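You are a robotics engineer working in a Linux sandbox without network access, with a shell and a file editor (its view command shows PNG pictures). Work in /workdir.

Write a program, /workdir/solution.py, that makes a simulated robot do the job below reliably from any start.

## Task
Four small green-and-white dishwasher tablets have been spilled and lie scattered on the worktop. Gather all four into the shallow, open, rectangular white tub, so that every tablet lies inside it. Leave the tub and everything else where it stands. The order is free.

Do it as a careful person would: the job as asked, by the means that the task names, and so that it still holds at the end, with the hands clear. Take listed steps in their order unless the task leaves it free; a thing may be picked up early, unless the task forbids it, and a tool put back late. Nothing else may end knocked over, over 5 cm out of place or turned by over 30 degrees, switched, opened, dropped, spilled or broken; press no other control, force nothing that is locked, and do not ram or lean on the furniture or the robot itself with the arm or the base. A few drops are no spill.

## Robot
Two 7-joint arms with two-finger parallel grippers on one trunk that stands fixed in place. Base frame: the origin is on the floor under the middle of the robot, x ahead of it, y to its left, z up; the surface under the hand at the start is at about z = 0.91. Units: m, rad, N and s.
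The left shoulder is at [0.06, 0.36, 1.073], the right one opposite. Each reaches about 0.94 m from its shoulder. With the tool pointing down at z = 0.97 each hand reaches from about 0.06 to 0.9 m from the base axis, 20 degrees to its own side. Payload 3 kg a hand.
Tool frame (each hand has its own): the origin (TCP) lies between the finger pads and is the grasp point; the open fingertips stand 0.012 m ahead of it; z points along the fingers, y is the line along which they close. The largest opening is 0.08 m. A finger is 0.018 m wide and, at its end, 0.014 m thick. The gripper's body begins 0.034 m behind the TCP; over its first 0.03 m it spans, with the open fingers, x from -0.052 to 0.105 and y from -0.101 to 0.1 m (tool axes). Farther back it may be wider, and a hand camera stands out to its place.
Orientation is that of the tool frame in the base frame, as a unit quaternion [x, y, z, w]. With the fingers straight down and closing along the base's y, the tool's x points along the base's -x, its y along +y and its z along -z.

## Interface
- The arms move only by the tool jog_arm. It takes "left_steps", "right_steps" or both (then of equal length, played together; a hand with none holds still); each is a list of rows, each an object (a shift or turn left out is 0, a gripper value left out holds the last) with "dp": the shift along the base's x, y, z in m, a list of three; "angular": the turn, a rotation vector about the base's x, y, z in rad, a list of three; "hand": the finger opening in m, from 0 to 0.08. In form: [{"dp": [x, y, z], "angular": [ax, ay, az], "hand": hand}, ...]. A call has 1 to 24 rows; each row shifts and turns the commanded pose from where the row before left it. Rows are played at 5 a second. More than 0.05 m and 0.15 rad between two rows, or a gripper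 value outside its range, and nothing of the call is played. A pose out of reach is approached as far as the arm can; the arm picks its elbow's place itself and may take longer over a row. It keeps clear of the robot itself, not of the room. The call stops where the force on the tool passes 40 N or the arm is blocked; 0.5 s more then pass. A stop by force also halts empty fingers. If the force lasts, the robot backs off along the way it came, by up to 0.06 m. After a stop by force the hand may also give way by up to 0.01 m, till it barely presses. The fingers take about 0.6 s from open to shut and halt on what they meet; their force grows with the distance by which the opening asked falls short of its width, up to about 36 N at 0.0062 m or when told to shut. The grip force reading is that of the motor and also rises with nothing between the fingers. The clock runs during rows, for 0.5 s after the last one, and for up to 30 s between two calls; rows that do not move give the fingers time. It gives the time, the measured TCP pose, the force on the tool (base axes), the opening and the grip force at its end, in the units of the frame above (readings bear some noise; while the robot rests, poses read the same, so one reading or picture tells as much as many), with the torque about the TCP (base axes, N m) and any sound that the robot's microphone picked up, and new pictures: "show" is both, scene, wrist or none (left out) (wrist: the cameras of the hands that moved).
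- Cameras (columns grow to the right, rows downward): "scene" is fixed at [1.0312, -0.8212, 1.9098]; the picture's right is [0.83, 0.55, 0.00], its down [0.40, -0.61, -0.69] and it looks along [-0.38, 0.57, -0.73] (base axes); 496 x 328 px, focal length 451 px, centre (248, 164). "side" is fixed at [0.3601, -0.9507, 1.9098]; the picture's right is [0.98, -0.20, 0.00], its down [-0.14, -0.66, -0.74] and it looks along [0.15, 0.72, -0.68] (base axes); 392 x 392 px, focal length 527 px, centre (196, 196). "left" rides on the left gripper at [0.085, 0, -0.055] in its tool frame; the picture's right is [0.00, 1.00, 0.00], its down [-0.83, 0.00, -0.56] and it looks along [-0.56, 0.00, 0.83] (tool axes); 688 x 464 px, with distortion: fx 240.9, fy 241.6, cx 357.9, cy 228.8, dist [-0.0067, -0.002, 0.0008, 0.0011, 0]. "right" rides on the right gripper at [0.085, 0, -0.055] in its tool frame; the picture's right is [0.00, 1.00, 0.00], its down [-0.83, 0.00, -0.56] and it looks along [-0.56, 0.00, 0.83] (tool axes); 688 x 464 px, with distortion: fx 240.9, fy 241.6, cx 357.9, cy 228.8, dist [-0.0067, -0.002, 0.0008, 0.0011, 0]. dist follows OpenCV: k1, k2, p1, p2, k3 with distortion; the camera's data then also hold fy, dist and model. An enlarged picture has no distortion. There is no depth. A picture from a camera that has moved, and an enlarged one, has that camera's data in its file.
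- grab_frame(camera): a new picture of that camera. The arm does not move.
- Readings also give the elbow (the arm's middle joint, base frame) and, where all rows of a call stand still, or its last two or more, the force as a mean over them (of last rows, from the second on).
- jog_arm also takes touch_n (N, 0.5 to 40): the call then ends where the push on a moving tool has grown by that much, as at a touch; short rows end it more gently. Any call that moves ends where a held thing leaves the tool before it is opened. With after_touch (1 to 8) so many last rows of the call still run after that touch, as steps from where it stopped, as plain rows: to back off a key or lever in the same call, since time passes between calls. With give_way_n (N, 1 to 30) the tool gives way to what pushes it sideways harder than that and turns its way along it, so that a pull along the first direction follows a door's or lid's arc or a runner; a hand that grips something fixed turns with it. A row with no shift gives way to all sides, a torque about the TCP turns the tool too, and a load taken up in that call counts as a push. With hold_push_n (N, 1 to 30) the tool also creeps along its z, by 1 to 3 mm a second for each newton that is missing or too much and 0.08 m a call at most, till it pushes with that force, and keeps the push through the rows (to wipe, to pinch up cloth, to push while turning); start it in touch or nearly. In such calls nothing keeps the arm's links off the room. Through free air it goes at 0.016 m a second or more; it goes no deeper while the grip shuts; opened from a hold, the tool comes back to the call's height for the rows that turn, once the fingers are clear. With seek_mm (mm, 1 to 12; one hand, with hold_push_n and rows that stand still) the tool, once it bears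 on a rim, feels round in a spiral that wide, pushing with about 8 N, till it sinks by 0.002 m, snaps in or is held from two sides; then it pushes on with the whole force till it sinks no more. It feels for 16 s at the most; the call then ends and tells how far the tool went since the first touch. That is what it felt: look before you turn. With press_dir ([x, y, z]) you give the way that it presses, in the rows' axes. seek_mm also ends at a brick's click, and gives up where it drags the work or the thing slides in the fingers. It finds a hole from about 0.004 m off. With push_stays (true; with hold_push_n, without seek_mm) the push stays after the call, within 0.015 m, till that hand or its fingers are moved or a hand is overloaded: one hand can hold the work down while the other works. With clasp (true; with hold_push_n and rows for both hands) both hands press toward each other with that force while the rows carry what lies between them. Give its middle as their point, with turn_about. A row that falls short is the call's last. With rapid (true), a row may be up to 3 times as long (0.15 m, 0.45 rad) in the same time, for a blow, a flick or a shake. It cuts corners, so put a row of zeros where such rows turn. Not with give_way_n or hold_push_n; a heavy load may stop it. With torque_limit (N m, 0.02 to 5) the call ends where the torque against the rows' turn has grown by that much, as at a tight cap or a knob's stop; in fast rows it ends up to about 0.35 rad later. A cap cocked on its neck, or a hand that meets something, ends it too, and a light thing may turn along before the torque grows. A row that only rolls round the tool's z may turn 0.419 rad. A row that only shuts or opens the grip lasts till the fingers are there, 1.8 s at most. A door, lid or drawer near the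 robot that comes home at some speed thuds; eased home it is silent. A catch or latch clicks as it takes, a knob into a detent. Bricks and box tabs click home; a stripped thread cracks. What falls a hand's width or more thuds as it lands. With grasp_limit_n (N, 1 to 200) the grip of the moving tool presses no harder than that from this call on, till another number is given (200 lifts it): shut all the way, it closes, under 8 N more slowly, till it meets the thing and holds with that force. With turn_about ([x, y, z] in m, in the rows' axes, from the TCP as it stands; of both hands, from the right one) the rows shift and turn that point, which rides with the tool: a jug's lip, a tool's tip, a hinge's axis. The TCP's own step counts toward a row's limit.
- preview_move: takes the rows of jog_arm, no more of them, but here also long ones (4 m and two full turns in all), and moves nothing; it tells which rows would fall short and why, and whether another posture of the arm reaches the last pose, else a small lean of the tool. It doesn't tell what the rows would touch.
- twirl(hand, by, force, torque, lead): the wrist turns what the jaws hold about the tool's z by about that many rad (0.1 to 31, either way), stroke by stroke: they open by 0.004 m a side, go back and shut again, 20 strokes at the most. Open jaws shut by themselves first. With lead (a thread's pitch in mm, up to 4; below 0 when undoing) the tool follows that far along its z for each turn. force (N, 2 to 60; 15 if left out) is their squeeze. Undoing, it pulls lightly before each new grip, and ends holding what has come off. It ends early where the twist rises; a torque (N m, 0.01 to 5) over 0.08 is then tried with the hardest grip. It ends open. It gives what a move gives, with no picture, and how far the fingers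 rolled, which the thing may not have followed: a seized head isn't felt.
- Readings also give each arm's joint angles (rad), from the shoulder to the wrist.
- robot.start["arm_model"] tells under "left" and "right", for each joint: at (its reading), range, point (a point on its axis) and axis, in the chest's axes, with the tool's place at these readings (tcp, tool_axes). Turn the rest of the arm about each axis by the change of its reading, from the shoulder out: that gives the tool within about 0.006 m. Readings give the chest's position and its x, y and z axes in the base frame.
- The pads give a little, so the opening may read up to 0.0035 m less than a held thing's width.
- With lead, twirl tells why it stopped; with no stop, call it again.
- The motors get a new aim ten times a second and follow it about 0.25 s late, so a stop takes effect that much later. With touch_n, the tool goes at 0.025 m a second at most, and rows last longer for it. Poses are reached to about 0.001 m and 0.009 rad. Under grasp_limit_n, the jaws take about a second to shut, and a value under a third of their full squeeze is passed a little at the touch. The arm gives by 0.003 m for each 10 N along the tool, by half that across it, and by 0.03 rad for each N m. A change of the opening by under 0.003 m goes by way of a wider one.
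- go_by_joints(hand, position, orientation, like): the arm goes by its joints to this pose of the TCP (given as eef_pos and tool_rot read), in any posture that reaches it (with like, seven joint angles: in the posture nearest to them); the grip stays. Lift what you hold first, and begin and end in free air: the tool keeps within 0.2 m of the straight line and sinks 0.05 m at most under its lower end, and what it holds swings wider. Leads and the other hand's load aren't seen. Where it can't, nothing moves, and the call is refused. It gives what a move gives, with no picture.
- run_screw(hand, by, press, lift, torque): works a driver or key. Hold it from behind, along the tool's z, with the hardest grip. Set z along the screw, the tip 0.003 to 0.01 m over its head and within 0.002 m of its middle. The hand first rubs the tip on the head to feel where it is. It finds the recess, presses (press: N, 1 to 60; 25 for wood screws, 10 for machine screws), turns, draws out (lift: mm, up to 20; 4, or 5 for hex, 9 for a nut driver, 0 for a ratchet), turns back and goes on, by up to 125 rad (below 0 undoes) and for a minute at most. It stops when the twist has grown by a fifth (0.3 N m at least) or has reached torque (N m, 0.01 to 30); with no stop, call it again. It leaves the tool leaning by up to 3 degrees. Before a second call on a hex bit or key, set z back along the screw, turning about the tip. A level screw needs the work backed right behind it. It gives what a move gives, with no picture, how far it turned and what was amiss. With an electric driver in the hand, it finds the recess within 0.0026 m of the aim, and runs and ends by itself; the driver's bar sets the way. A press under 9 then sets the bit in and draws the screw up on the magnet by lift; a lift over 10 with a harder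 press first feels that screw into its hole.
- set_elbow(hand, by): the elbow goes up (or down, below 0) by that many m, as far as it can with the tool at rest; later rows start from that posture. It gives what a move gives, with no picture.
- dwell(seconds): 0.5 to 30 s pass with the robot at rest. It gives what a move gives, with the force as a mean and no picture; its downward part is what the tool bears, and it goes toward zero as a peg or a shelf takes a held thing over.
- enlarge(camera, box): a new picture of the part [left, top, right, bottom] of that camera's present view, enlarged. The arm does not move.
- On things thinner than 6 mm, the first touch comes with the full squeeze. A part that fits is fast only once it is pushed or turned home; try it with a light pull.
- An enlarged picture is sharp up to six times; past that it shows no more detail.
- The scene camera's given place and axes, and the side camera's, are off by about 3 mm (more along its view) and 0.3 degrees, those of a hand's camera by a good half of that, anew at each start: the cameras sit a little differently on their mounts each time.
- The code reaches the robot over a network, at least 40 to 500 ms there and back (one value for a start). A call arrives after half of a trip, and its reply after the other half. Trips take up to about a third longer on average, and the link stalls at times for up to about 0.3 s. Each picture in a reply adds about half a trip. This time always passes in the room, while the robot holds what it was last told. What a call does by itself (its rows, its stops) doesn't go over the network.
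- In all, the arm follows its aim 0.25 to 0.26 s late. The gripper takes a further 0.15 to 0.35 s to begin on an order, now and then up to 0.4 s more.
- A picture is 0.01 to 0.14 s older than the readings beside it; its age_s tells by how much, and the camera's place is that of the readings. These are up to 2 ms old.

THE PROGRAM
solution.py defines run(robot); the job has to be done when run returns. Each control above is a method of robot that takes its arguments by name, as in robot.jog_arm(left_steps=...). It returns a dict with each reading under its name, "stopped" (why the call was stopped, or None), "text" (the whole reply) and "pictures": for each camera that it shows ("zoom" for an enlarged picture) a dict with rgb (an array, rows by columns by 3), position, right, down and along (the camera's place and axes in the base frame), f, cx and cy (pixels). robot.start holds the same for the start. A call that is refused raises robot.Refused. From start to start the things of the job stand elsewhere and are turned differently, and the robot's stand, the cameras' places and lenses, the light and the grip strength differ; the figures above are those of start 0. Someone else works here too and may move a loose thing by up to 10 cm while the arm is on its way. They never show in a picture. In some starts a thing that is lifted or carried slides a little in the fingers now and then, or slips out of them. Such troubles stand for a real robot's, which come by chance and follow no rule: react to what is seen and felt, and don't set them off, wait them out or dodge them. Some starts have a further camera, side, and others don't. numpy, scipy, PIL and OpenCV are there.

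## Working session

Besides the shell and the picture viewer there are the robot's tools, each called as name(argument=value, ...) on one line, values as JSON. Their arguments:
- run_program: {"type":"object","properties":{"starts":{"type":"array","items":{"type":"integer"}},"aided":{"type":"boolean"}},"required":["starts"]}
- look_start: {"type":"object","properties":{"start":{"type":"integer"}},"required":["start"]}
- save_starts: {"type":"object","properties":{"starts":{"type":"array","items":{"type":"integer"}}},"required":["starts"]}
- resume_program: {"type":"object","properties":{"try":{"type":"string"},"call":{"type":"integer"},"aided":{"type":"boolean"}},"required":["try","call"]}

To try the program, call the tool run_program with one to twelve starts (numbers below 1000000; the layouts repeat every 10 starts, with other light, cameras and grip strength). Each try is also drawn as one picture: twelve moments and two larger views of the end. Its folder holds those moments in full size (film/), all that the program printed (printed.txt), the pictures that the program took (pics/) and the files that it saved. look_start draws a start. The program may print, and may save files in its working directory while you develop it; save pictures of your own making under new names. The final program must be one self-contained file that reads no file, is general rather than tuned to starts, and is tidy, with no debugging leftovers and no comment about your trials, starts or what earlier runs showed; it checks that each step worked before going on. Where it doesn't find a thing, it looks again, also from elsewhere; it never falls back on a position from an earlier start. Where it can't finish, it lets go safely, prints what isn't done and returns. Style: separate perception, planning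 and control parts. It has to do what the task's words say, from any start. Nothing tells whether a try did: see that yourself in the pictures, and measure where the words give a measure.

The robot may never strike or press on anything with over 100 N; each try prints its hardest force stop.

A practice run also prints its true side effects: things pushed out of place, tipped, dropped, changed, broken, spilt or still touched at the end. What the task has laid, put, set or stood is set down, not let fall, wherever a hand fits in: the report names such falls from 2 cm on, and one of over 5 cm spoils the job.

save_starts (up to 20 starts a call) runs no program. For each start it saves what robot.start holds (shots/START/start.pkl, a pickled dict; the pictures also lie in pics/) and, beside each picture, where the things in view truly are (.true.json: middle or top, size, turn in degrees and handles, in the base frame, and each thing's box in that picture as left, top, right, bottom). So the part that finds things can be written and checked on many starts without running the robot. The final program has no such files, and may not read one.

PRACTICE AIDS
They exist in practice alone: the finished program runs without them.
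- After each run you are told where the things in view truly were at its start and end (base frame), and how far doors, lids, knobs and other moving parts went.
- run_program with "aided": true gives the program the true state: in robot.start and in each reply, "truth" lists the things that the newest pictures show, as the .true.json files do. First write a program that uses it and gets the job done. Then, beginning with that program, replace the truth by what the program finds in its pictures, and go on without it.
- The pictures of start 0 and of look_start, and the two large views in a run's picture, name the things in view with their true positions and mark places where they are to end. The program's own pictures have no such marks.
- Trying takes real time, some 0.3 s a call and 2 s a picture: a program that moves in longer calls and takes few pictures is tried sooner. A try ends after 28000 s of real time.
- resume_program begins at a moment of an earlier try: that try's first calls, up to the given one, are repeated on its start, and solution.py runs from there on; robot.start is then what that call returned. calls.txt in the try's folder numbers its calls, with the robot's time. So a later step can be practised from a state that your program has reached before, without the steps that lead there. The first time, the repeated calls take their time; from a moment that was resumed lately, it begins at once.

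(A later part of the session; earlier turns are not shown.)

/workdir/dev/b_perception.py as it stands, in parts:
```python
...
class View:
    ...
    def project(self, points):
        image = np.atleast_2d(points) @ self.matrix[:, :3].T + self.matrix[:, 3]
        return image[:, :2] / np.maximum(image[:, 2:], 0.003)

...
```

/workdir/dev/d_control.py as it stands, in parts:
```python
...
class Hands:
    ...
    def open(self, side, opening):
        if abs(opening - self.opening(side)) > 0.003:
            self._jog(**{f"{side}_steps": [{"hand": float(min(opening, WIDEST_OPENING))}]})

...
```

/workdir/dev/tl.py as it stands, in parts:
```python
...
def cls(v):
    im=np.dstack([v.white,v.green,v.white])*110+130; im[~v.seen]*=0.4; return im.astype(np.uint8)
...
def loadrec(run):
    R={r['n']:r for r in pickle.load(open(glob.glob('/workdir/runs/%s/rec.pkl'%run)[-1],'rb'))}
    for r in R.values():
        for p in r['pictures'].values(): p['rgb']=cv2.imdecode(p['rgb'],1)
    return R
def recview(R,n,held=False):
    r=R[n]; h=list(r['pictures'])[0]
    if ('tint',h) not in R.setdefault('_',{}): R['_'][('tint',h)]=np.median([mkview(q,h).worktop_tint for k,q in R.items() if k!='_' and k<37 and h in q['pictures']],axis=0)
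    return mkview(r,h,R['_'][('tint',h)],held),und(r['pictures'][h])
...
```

run_program(starts=[42,44,45,47], aided=true)

```text
start 42: the program ran to its end; ended at 243 s after 158 calls; force stops 0; side effects: tablet was dropped, not set down; dishwasher tablet was let fall 6 cm into its place; picture: runs/009_start42/film.png
truly, at the start (base frame, m): dishwasher tablet middle [0.612, -0.291, 0.917], turned -101.0 degrees; tablet tub middle [0.699, 0.019, 0.93], turned 107.0 degrees; dishwasher tablet middle [0.387, 0.007, 0.917], turned -70.0 degrees; dishwasher tablet middle [0.503, 0.02, 0.917], turned -147.0 degrees; dishwasher tablet middle [0.42, 0.112, 0.917], turned -27.0 degrees; mug middle [0.638, 0.275, 0.965], turned -150.0 degrees; tumbler middle [0.635, 0.165, 0.956], turned -90.0 degrees; measuring jug middle [0.675, 0.435, 0.982], turned -130.0 degrees; cereal bowl middle [0.79, 0.26, 0.944], turned -90.0 degrees; kettle lid middle [0.931, 0.485, 1.125], turned to -0.0 degrees (shut 0.0, open 82.0); spray bottle trigger middle [1.002, 0.199, 1.135], turned to -0.0 degrees (shut 0.0, open 20.0); teaspoon middle [0.788, 0.425, 0.917], turned -86.0 degrees; kettle switch middle [0.833, 0.433, 0.948], turned to 0.0 degrees (shut 0.0, open 14.0); lid middle [1.015, 0.275, 1.12], turned -90.0 degrees
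truly, at the end (base frame, m): dishwasher tablet middle [0.725, 0.025, 0.921], turned -65.0 degrees; tablet tub middle [0.699, 0.019, 0.93], turned 107.0 degrees; dishwasher tablet middle [0.708, -0.012, 0.921], turned -73.0 degrees; dishwasher tablet middle [0.65, 0.042, 0.921], turned -164.0 degrees; dishwasher tablet middle [0.622, 0.022, 0.927], turned -69.0 degrees; measuring jug middle [0.675, 0.435, 0.982], turned -130.0 degrees; mug middle [0.638, 0.275, 0.965], turned -150.0 degrees; dial middle [0.748, 0.56, 0.958], turned to 0.0 degrees (shut 0.0, open 355.0); tumbler middle [0.635, 0.165, 0.956], turned -90.0 degrees; kitchen timer middle [0.748, 0.56, 0.927], turned -90.0 degrees
truly, parts that move: kettle lid turns from 0 (shut) to 82 (open) degrees: -0 at the start, -0 to -0 on the way, -0 at the end; spray bottle trigger turns from 0 (shut) to 20 (open) degrees: -0 at the start, -0 to -0 on the way, -0 at the end; kettle switch turns from 0 (shut) to 14 (open) degrees: 0 at the start, 0 to 0 on the way, 0 at the end; dial turns from 0 (shut) to 355 (open) degrees: 0 at the start, 0 to 0 on the way, 0 at the end; wide unit top drawer slides from 0 (shut) to 420 (open) mm: 0 at the start, 0 to 0 on the way, 0 at the end; wide unit middle drawer slides from 0 (shut) to 420 (open) mm: 0 at the start, 0 to 0 on the way, 0 at the end; soap pump slides from 0 (shut) to 13 (open) mm: -0 at the start, -0 to -0 on the way, -0 at the end
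FAULT slip -0.003 outside the rim
Trying again: the left hand fell short of its goal.
FAULT slip -0.004 outside the rim
Trying again: the left hand fell short of its goal.
Trying again: no tablet shows between the open fingers.
Trying again: no tablet shows between the open fingers.
All 4 tablets lie in the tub.

start 44: the program ran to its end; ended at 351 s after 256 calls; force stops 0; side effects: tablet was dropped, not set down; tablet was dropped, not set down; dishwasher tablet was let fall 5 cm into its place; dishwasher tablet was let fall 7 cm into its place; picture: runs/009_start44/film.png
truly, at the start (base frame, m): dishwasher tablet middle [0.618, -0.076, 0.917], turned 156.0 degrees; tablet tub middle [0.759, 0.028, 0.93], turned 138.0 degrees; dishwasher tablet middle [0.712, -0.187, 0.917], turned -78.0 degrees; dishwasher tablet middle [0.529, 0.059, 0.917], turned 64.0 degrees; dishwasher tablet middle [0.405, 0.263, 0.917], turned -80.0 degrees; tumbler middle [0.685, 0.215, 0.956], turned -90.0 degrees; mug middle [0.688, 0.325, 0.965], turned -150.0 degrees; measuring jug middle [0.725, 0.485, 0.982], turned -130.0 degrees; cereal bowl middle [0.84, 0.31, 0.944], turned -90.0 degrees; teaspoon middle [0.838, 0.475, 0.917], turned -86.0 degrees; kettle switch middle [0.884, 0.482, 0.948], turned to 0.0 degrees (shut 0.0, open 14.0); dish brush middle [0.95, 0.18, 0.93], turned -84.0 degrees
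truly, at the end (base frame, m): dishwasher tablet middle [0.653, -0.059, 0.917], turned 40.0 degrees; tablet tub middle [0.759, 0.028, 0.93], turned 138.0 degrees; dishwasher tablet middle [0.727, -0.009, 0.921], turned -43.0 degrees; dishwasher tablet middle [0.735, 0.049, 0.921], turned 47.0 degrees; dishwasher tablet middle [0.682, 0.114, 0.917], turned 89.0 degrees; measuring jug middle [0.725, 0.485, 0.982], turned -130.0 degrees; mug middle [0.688, 0.325, 0.965], turned -150.0 degrees; tumbler middle [0.685, 0.215, 0.956], turned -90.0 degrees
truly, parts that move: kettle switch turns from 0 (shut) to 14 (open) degrees: 0 at the start, 0 to 0 on the way, 0 at the end; dial turns from 0 (shut) to 355 (open) degrees: 0 at the start, 0 to 0 on the way, 0 at the end; kettle lid turns from 0 (shut) to 82 (open) degrees: -0 at the start, -0 to -0 on the way, -0 at the end; spray bottle trigger turns from 0 (shut) to 20 (open) degrees: -0 at the start, -0 to -0 on the way, -0 at the end; wide unit top drawer slides from 0 (shut) to 420 (open) mm: 0 at the start, 0 to 0 on the way, 0 at the end; wide unit middle drawer slides from 0 (shut) to 420 (open) mm: 0 at the start, 0 to 0 on the way, 0 at the end
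FAULT slip 0.012 outside the rim
Trying again: the left hand fell short of its goal.
FAULT slip 0.006 outside the rim
Trying again: the left hand fell short of its goal.
Not done: only 2 of 4 tablets were last seen in the tub.

start 45: the program ran to its end; ended at 600 s after 371 calls; force stops 0; side effects: dishwasher tablet was let fall 3 cm into its place; dishwasher tablet was let fall 3 cm into its place; picture: runs/009_start45/film.png
truly, at the start (base frame, m): dishwasher tablet middle [0.778, -0.175, 0.917], turned -105.0 degrees; tablet tub middle [0.67, -0.076, 0.93], turned -172.0 degrees; dishwasher tablet middle [0.546, -0.212, 0.917], turned 92.0 degrees; dishwasher tablet middle [0.487, -0.147, 0.917], turned -11.0 degrees; dishwasher tablet middle [0.506, -0.082, 0.917], turned 66.0 degrees; tumbler middle [0.635, 0.165, 0.956], turned -90.0 degrees; mug middle [0.638, 0.275, 0.965], turned -150.0 degrees; cereal bowl middle [0.79, 0.26, 0.944], turned -90.0 degrees
truly, at the end (base frame, m): dishwasher tablet middle [0.738, -0.17, 0.928], turned -100.0 degrees; tablet tub middle [0.67, -0.076, 0.93], turned -171.0 degrees; dishwasher tablet middle [0.676, -0.12, 0.921], turned 98.0 degrees; dishwasher tablet middle [0.593, -0.099, 0.928], turned -2.0 degrees; dishwasher tablet middle [0.667, -0.028, 0.921], turned 97.0 degrees; measuring jug middle [0.675, 0.435, 0.982], turned -130.0 degrees; mug middle [0.638, 0.275, 0.965], turned -150.0 degrees; dial middle [0.748, 0.56, 0.958], turned to 0.0 degrees (shut 0.0, open 355.0); tumbler middle [0.635, 0.165, 0.956], turned -90.0 degrees; kitchen timer middle [0.748, 0.56, 0.927], turned -90.0 degrees
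truly, parts that move: dial turns from 0 (shut) to 355 (open) degrees: 0 at the start, 0 to 0 on the way, 0 at the end; kettle switch turns from 0 (shut) to 14 (open) degrees: 0 at the start, 0 to 0 on the way, 0 at the end; kettle lid turns from 0 (shut) to 82 (open) degrees: -0 at the start, -0 to -0 on the way, -0 at the end; spray bottle trigger turns from 0 (shut) to 20 (open) degrees: -0 at the start, -0 to -0 on the way, -0 at the end; wide unit top drawer slides from 0 (shut) to 420 (open) mm: 0 at the start, 0 to 0 on the way, 0 at the end; soap pump slides from 0 (shut) to 13 (open) mm: -0 at the start, -0 to -0 on the way, -0 at the end
FAULT slip 0.000 outside the rim
Trying again: the right hand fell short of its goal.
FAULT slip 0.022 outside the rim
Trying again: the right hand fell short of its goal.
Trying again: a tablet is no longer where it was seen.
FAULT slip 0.007 outside the rim
Trying again: the right hand fell short of its goal.
Trying again: a tablet is no longer where it was seen.
Trying again: a tablet is no longer where it was seen.
Trying again: no tablet shows between the open fingers.
Trying again: a tablet is no longer where it was seen.
Trying again: a tablet is no longer where it was seen.
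Trying again: a tablet is no longer where it was seen.
Trying again: a tablet is no longer where it was seen.
Trying again: a tablet is no longer where it was seen.
Trying again: a tablet is no longer where it was seen.
Trying again: a tablet is no longer where it was seen.
Trying again: a tablet is no longer where it was seen.
Trying again: a tablet is no longer where it was seen.
Not done: only 1 of 4 tablets were last seen in the tub.

start 47: the program ran to its end; ended at 742 s after 355 calls; force stops 0; side effects: dishwasher tablet was let fall 3 cm into its place; dishwasher tablet was let fall 3 cm into its place; picture: runs/009_start47/film.png
truly, at the start (base frame, m): dishwasher tablet middle [0.745, -0.308, 0.917], turned -14.0 degrees; tablet tub middle [0.687, 0.046, 0.93], turned 77.0 degrees; dishwasher tablet middle [0.729, -0.152, 0.917], turned -117.0 degrees; dishwasher tablet middle [0.537, 0.155, 0.917], turned -171.0 degrees; dishwasher tablet middle [0.567, 0.297, 0.917], turned 136.0 degrees; tumbler middle [0.685, 0.215, 0.956], turned -90.0 degrees; mug middle [0.688, 0.325, 0.965], turned -150.0 degrees; measuring jug middle [0.725, 0.485, 0.982], turned -130.0 degrees; mug middle [0.701, -0.401, 0.772], turned 29.0 degrees; cereal bowl middle [0.84, 0.31, 0.944], turned -90.0 degrees
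truly, at the end (base frame, m): dishwasher tablet middle [0.677, 0.013, 0.921], turned -13.0 degrees; tablet tub middle [0.687, 0.046, 0.93], turned 77.0 degrees; dishwasher tablet middle [0.66, -0.032, 0.928], turned 173.0 degrees; dishwasher tablet middle [0.59, 0.071, 0.928], turned 167.0 degrees; dishwasher tablet middle [0.733, 0.034, 0.921], turned 167.0 degrees; measuring jug middle [0.725, 0.485, 0.982], turned -130.0 degrees; mug middle [0.688, 0.325, 0.965], turned -150.0 degrees; tumbler middle [0.685, 0.215, 0.956], turned -90.0 degrees
truly, parts that move: dial turns from 0 (shut) to 355 (open) degrees: 0 at the start, 0 to 0 on the way, 0 at the end; kettle switch turns from 0 (shut) to 14 (open) degrees: 0 at the start, 0 to 0 on the way, 0 at the end; kettle lid turns from 0 (shut) to 82 (open) degrees: -0 at the start, -0 to -0 on the way, -0 at the end; spray bottle trigger turns from 0 (shut) to 20 (open) degrees: -0 at the start, -0 to -0 on the way, -0 at the end; wide unit top drawer slides from 0 (shut) to 420 (open) mm: 0 at the start, 0 to 0 on the way, 0 at the end; wide unit middle drawer slides from 0 (shut) to 420 (open) mm: 0 at the start, 0 to 0 on the way, 0 at the end; soap pump slides from 0 (shut) to 13 (open) mm: -0 at the start, -0 to -0 on the way, -0 at the end
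FAULT slip 0.009 outside the rim
Trying again: the left hand fell short of its goal.
Trying again: no tablet shows between the open fingers.
Trying again: no tablet shows between the open fingers.
Trying again: no tablet shows between the open fingers.
Trying again: no tablet shows between the open fingers.
Trying again: no tablet shows between the open fingers.
Trying again: no tablet shows between the open fingers.
Trying again: no tablet shows between the open fingers.
Trying again: a tablet is no longer where it was seen.
Trying again: no tablet shows between the open fingers.
Trying again: no tablet shows between the open fingers.
Trying again: no tablet shows between the open fingers.
Trying again: no tablet shows between the open fingers.
Trying again: no tablet shows between the open fingers.
Trying again: no tablet shows between the open fingers.
Trying again: no tablet shows between the open fingers.
Trying again: no tablet shows between the open fingers.
Trying again: no tablet shows between the open fingers.
Trying again: no tablet shows between the open fingers.
Trying again: no tablet shows between the open fingers.
Trying again: no tablet shows between the open fingers.
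Trying again: no tablet shows between the open fingers.
Trying again: no tablet shows between the open fingers.
FAULT slip 0.020 outside the rim
Trying again: the right hand fell short of its goal.
Trying again: no tablet shows between the open fingers.
FAULT slip 0.002 outside the rim
Trying again: the left hand fell short of its goal.
Not done: only 2 of 4 tablets were last seen in the tub.
```

```bash
cd /workdir && for s in 42 44 45 47; do echo == $s; grep -A8 "^> recover \[the .* hand fell" runs/009_start$s/log.txt | grep -E -A1 "truth" | grep -v "^--" | head -8 | cut -c1-200; done
```

```text
== 42
      truth (0.612 -0.291 0.917 -101) TUB(0.699 0.019 0.930 107) (0.387 0.007 0.917 -70) (0.503 0.020 0.917 -147) (0.612 0.017 0.957 -73)
< look #53 [True [B(0.620 -0.003 -68) B(0.505 0.019 34) B(0.389 0.006 -71) B(0.613 -0.294 84)]] | tub B(0.700 0.017 17) 4
      truth (0.612 -0.291 0.917 -101) TUB(0.699 0.019 0.930 107) (0.387 0.007 0.917 -70) (0.503 0.020 0.917 -147) (0.612 0.017 0.957 -73)
      truth (0.612 -0.291 0.917 -101) TUB(0.699 0.019 0.930 107) (0.708 -0.012 0.921 -73) (0.650 0.042 0.921 -164) (0.622 0.022 0.927 -69)
< look #81 [True [B(0.651 0.043 17) B(0.710 -0.011 -75)]] | tub B(0.701 0.020 17) 4
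== 44
      truth (0.618 -0.076 0.917 156) TUB(0.759 0.028 0.930 138) (0.712 -0.187 0.917 -78) (0.529 0.059 0.917 64) (0.682 0.114 0.917 89)
< look #52 [True [B(0.616 -0.078 -24) B(0.528 0.058 64) B(0.715 -0.189 12)]] | tub B(0.760 0.026 47) 3
      truth (0.618 -0.076 0.917 156) TUB(0.759 0.028 0.930 138) (0.712 -0.187 0.917 -78) (0.529 0.059 0.917 64) (0.682 0.114 0.917 89)
      truth (0.653 -0.059 0.917 40) TUB(0.759 0.028 0.930 138) (0.712 -0.187 0.917 -78) (0.735 0.049 0.921 47) (0.682 0.114 0.917 89)
< look #80 [True [B(0.713 -0.189 -78) B(0.737 0.048 45)]] | tub B(0.761 0.027 47) 2
== 45
      truth (0.778 -0.175 0.917 -105) TUB(0.670 -0.076 0.930 -172) (0.546 -0.212 0.917 92) (0.593 -0.099 0.928 -2) (0.506 -0.082 0.917 66)
< look #52 [True [B(0.595 -0.100 -83 (0.026, 0.015, 0.036)) B(0.549 -0.212 -88) B(0.510 -0.083 67) B(0.780 -0.178 83)]] | tub B(0.673 -0.078 -83) 4
      truth (0.778 -0.175 0.917 -105) TUB(0.670 -0.076 0.930 -172) (0.546 -0.212 0.917 92) (0.593 -0.099 0.928 -2) (0.506 -0.082 0.917 66)
      truth (0.778 -0.175 0.917 -105) TUB(0.670 -0.076 0.930 -172) (0.599 -0.181 0.917 94) (0.593 -0.099 0.928 -2) (0.667 -0.028 0.921 97)
< look #81 [True [B(0.600 -0.180 -86) B(0.593 -0.094 -85 (0.036, 0.015, 0.026)) B(0.778 -0.173 76) B(0.668 -0.026 -86)]] | tub B(0.670 -0.075 -82) 4
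      truth (0.778 -0.175 0.917 -105) TUB(0.670 -0.076 0.930 -172) (0.599 -0.181 0.917 94) (0.593 -0.099 0.928 -2) (0.667 -0.028 0.921 97)
      truth (0.738 -0.170 0.928 -100) TUB(0.670 -0.076 0.930 -171) (0.676 -0.120 0.921 98) (0.593 -0.099 0.928 -2) (0.667 -0.028 0.921 97)
< look #115 [True [B(0.680 -0.122 -82) B(0.671 -0.030 -82)]] | tub B(0.673 -0.079 -82) 2
== 47
      truth (0.745 -0.308 0.917 -14) TUB(0.687 0.046 0.930 77) (0.729 -0.152 0.917 -117) (0.590 0.071 0.928 167) (0.567 0.297 0.917 136)
< look #54 [True [B(0.590 0.071 79 (0.026, 0.015, 0.036)) B(0.728 -0.150 55) B(0.568 0.296 -45)]] | tub B(0.685 0.046 -13) 4
      truth (0.745 -0.308 0.917 -14) TUB(0.687 0.046 0.930 77) (0.729 -0.152 0.917 -117) (0.590 0.071 0.928 167) (0.567 0.297 0.917 136)
      truth (0.661 -0.039 0.917 -14) TUB(0.687 0.046 0.930 77) (0.729 -0.152 0.917 -117) (0.590 0.071 0.928 167) (0.733 0.034 0.921 167)
< look #311 [True [B(0.662 -0.036 -15) B(0.728 -0.148 64) B(0.732 0.034 -13)]] | tub B(0.686 0.045 -13) 3
      truth (0.661 -0.039 0.917 -14) TUB(0.687 0.046 0.930 77) (0.729 -0.152 0.917 -117) (0.590 0.071 0.928 167) (0.733 0.034 0.921 167)
      truth (0.677 0.013 0.921 -13) TUB(0.687 0.046 0.930 77) (0.660 -0.032 0.928 173) (0.590 0.071 0.928 167) (0.733 0.034 0.921 167)
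< look #352 [True [B(0.732 0.034 -12) B(0.678 0.013 -13)]] | tub B(0.686 0.046 -13) 2
```

```bash
cd /workdir && cat > /tmp/a.py <<'EOF'
exec(open('/workdir/dev/tl.py').read())
cases=[('009_start42',[(53,(0.612,0.017,0.957)),(81,(0.622,0.022,0.927))]),('009_start44',[(52,(0.682,0.114,0.917)),(80,(0.653,-0.059,0.917))]),
('009_start45',[(52,(0.593,-0.099,0.928)),(115,(0.738,-0.170,0.928))]),('009_start47',[(54,(0.590,0.071,0.928)),(352,(0.660,-0.032,0.928))])]
T=[]
for run,cs in cases:
    R=loadrec(run)
    for n,p in cs:
        v,a=recview(R,n); b=cls(v); c=v.project(np.array(p))[0]
        T.append(np.vstack([cv2.resize(cv2.getRectSubPix(im,(100,80),tuple(map(float,c))),None,fx=3,fy=3,interpolation=cv2.INTER_CUBIC) for im in (a,b)]))
    del R
cv2.imwrite('/tmp/a.png',np.vstack([np.hstack(T[:4]),np.hstack(T[4:])])[...,::-1])
EOF
python3 /tmp/a.py
```

```text
(no output)
```

View /tmp/a.png

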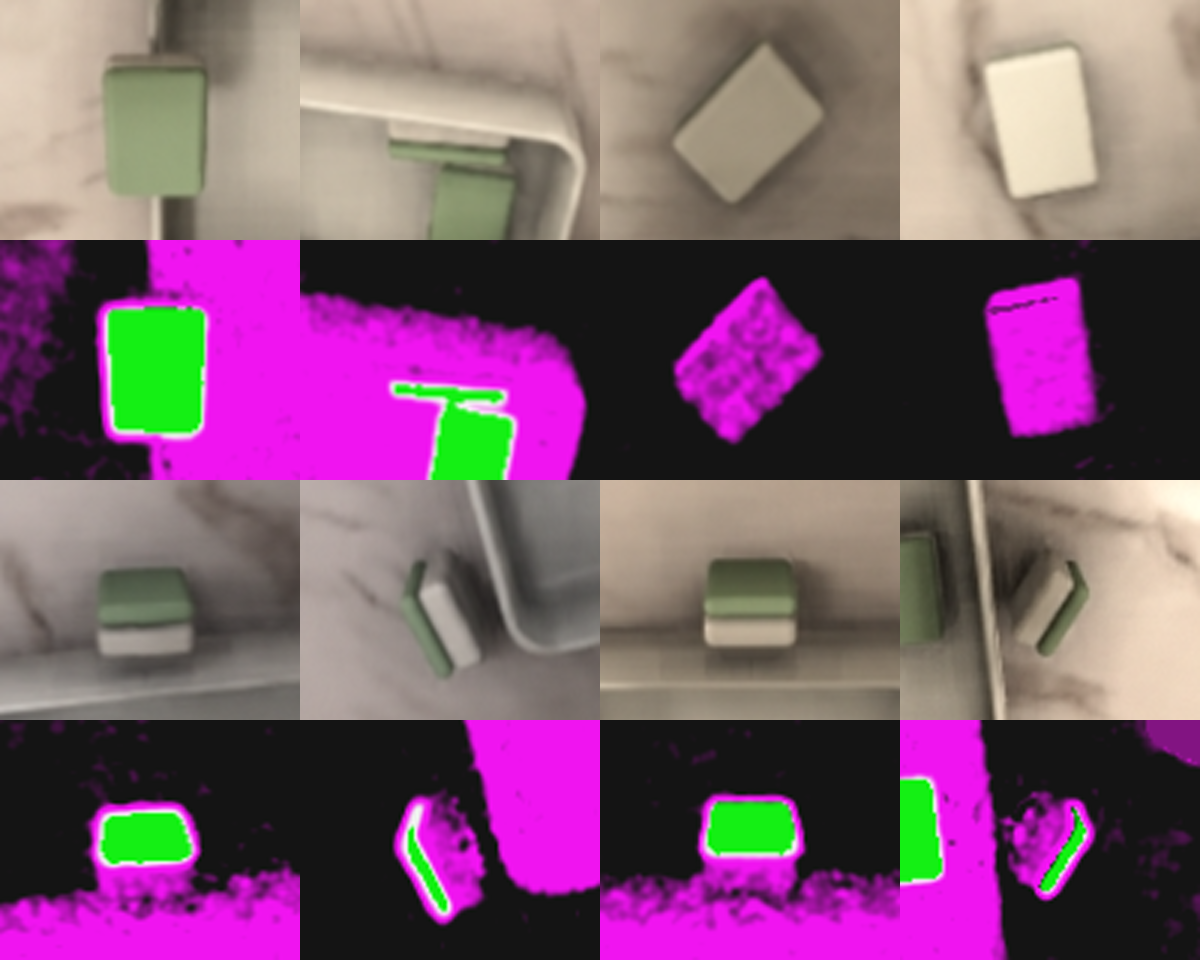

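```bash
cd /workdir && cat > /tmp/a.py <<'EOF'
exec(open('/workdir/dev/tl.py').read())
R=loadrec('009_start44'); ns=[n for n in R if n>108][:24]
print(ns)
T=[]
for p in [(0.682,0.114,0.917),(0.653,-0.059,0.917)]:
    V=[(recview(R,n)) for n in ns]
    V=sorted(V,key=lambda va:np.linalg.norm(va[0].eye-p))[:12:2]
    for v,a in V:
        b=cls(v); c=v.project(np.array(p))[0]
        T.append(np.vstack([cv2.resize(cv2.getRectSubPix(im,(50,40),tuple(map(float,c))),None,fx=4,fy=4,interpolation=cv2.INTER_CUBIC) for im in (a,b)]))
cv2.imwrite('/tmp/a.png',np.vstack([np.hstack(T[:6]),np.hstack(T[6:])])[...,::-1])
EOF
python3 /tmp/a.py; for d in runs/00[679]*; do echo -n "$(basename $d):"; grep -E "ff (1[0-9]|2[0-9]) " $d/log.txt | sed -E 's/.*, ([0-9.]+)\] open.*/\1/' | sort -n | tail -1 | tr '\n' ' '; done
```

```text
[109, 111, 112, 114, 115, 117, 118, 120, 121, 123, 124, 126, 127, 129, 130, 132, 133, 135, 136, 138, 139, 141, 142, 144]
006_start21:0.9774 006_start22:0.9975 006_start23:0.9781 006_start24:0.9979 006_start25:0.978 006_start26:0.9802 006_start28:0.9824 006_start29:0.9788 007_start1018:0.9814 007_start1129:0.9791 007_start130:1.0023 007_start241:0.9779 007_start352:0.9955 007_start463:0.9781 007_start574:1.0739 007_start685:0.9803 007_start796:0.9792 007_start907:0.9809 009_start42:1.0753 009_start44:1.0758 009_start45:0.9777 009_start47:1.075 
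numpy/_core/fromnumeric.py:3860: RuntimeWarning: Mean of empty slice.
  return _methods._mean(a, axis=axis, dtype=dtype,
numpy/_core/_methods.py:144: RuntimeWarning: invalid value encountered in scalar divide
  ret = ret.dtype.type(ret / rcount)
Traceback (most recent call last):
  File "/tmp/a.py", line 6, in <module>
    V=[(recview(R,n)) for n in ns]
        ~~~~~~~^^^^^
  File "<string>", line 37, in recview
  File "<string>", line 8, in mkview
  File "<string>", line 4, in pose_of
KeyError: 'scene_tool_rot'
```

View /tmp/a.png

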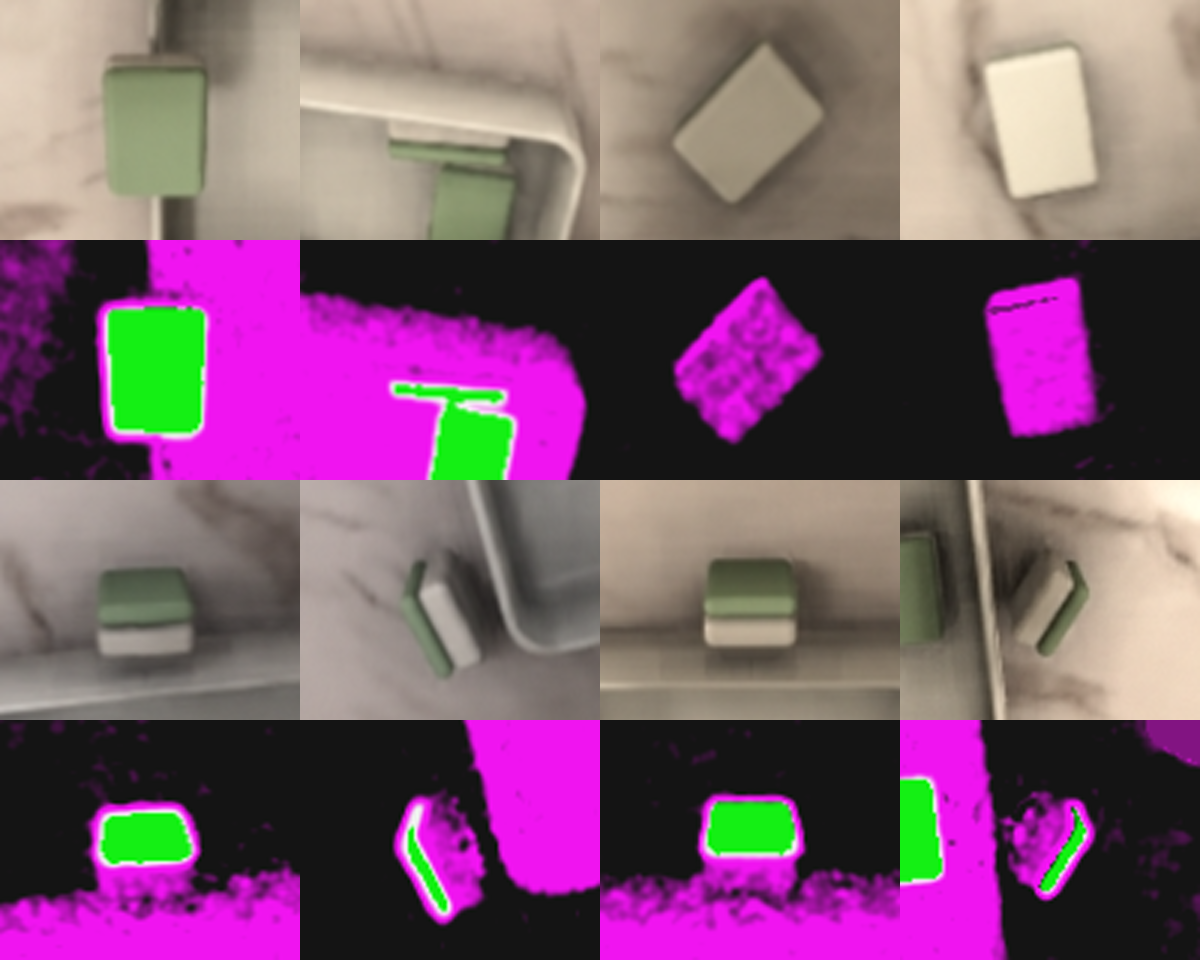

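```bash
cd /workdir && sed -i "s/ns=\[n for n in R if n>108\]\[:24\]/ns=[n for n in R if 100<n<143 and list(R[n]['pictures'])[0] in SIDES]/" /tmp/a.py && python3 /tmp/a.py; grep -B3 -A2 "1.0739. open.*ff 2" runs/007_start574/log.txt | cut -c1-150
```

```text
[102, 103, 105, 106, 108, 109, 111, 112, 114, 115, 117, 118, 120, 121, 123, 124, 126, 127, 129, 130, 132, 133, 135, 136, 141, 142]
    #94 149.6 right [0.7097, -0.187, 0.9772] open 0.0354 ff 24 f [0.6, 0.0, -0.6] elb 1.32 q7 0.12  
    #95 152.0 right [0.7192, -0.0177, 0.9776] open 0.0354 ff 25 f [-0.5, -0.4, 0.2] elb 1.26 q7 -0.25  
< look #96 [False []] | tub B(0.759 0.026 48) 3
    #97 154.1 right [0.7196, -0.0176, 1.0739] open 0.0354 ff 25 f [0.4, 0.3, 0.0] elb 1.26 q7 -0.27  
< look #98 [True [B(0.760 0.006 45) B(0.734 0.047 -41) B(0.781 0.065 45)]] | tub B(0.760 0.029 48) 3
    #99 156.7 right [0.7197, -0.0181, 0.9792] open 0.0354 ff 24 f [0.0, 0.2, -0.8] elb 1.26 q7 -0.25  
```

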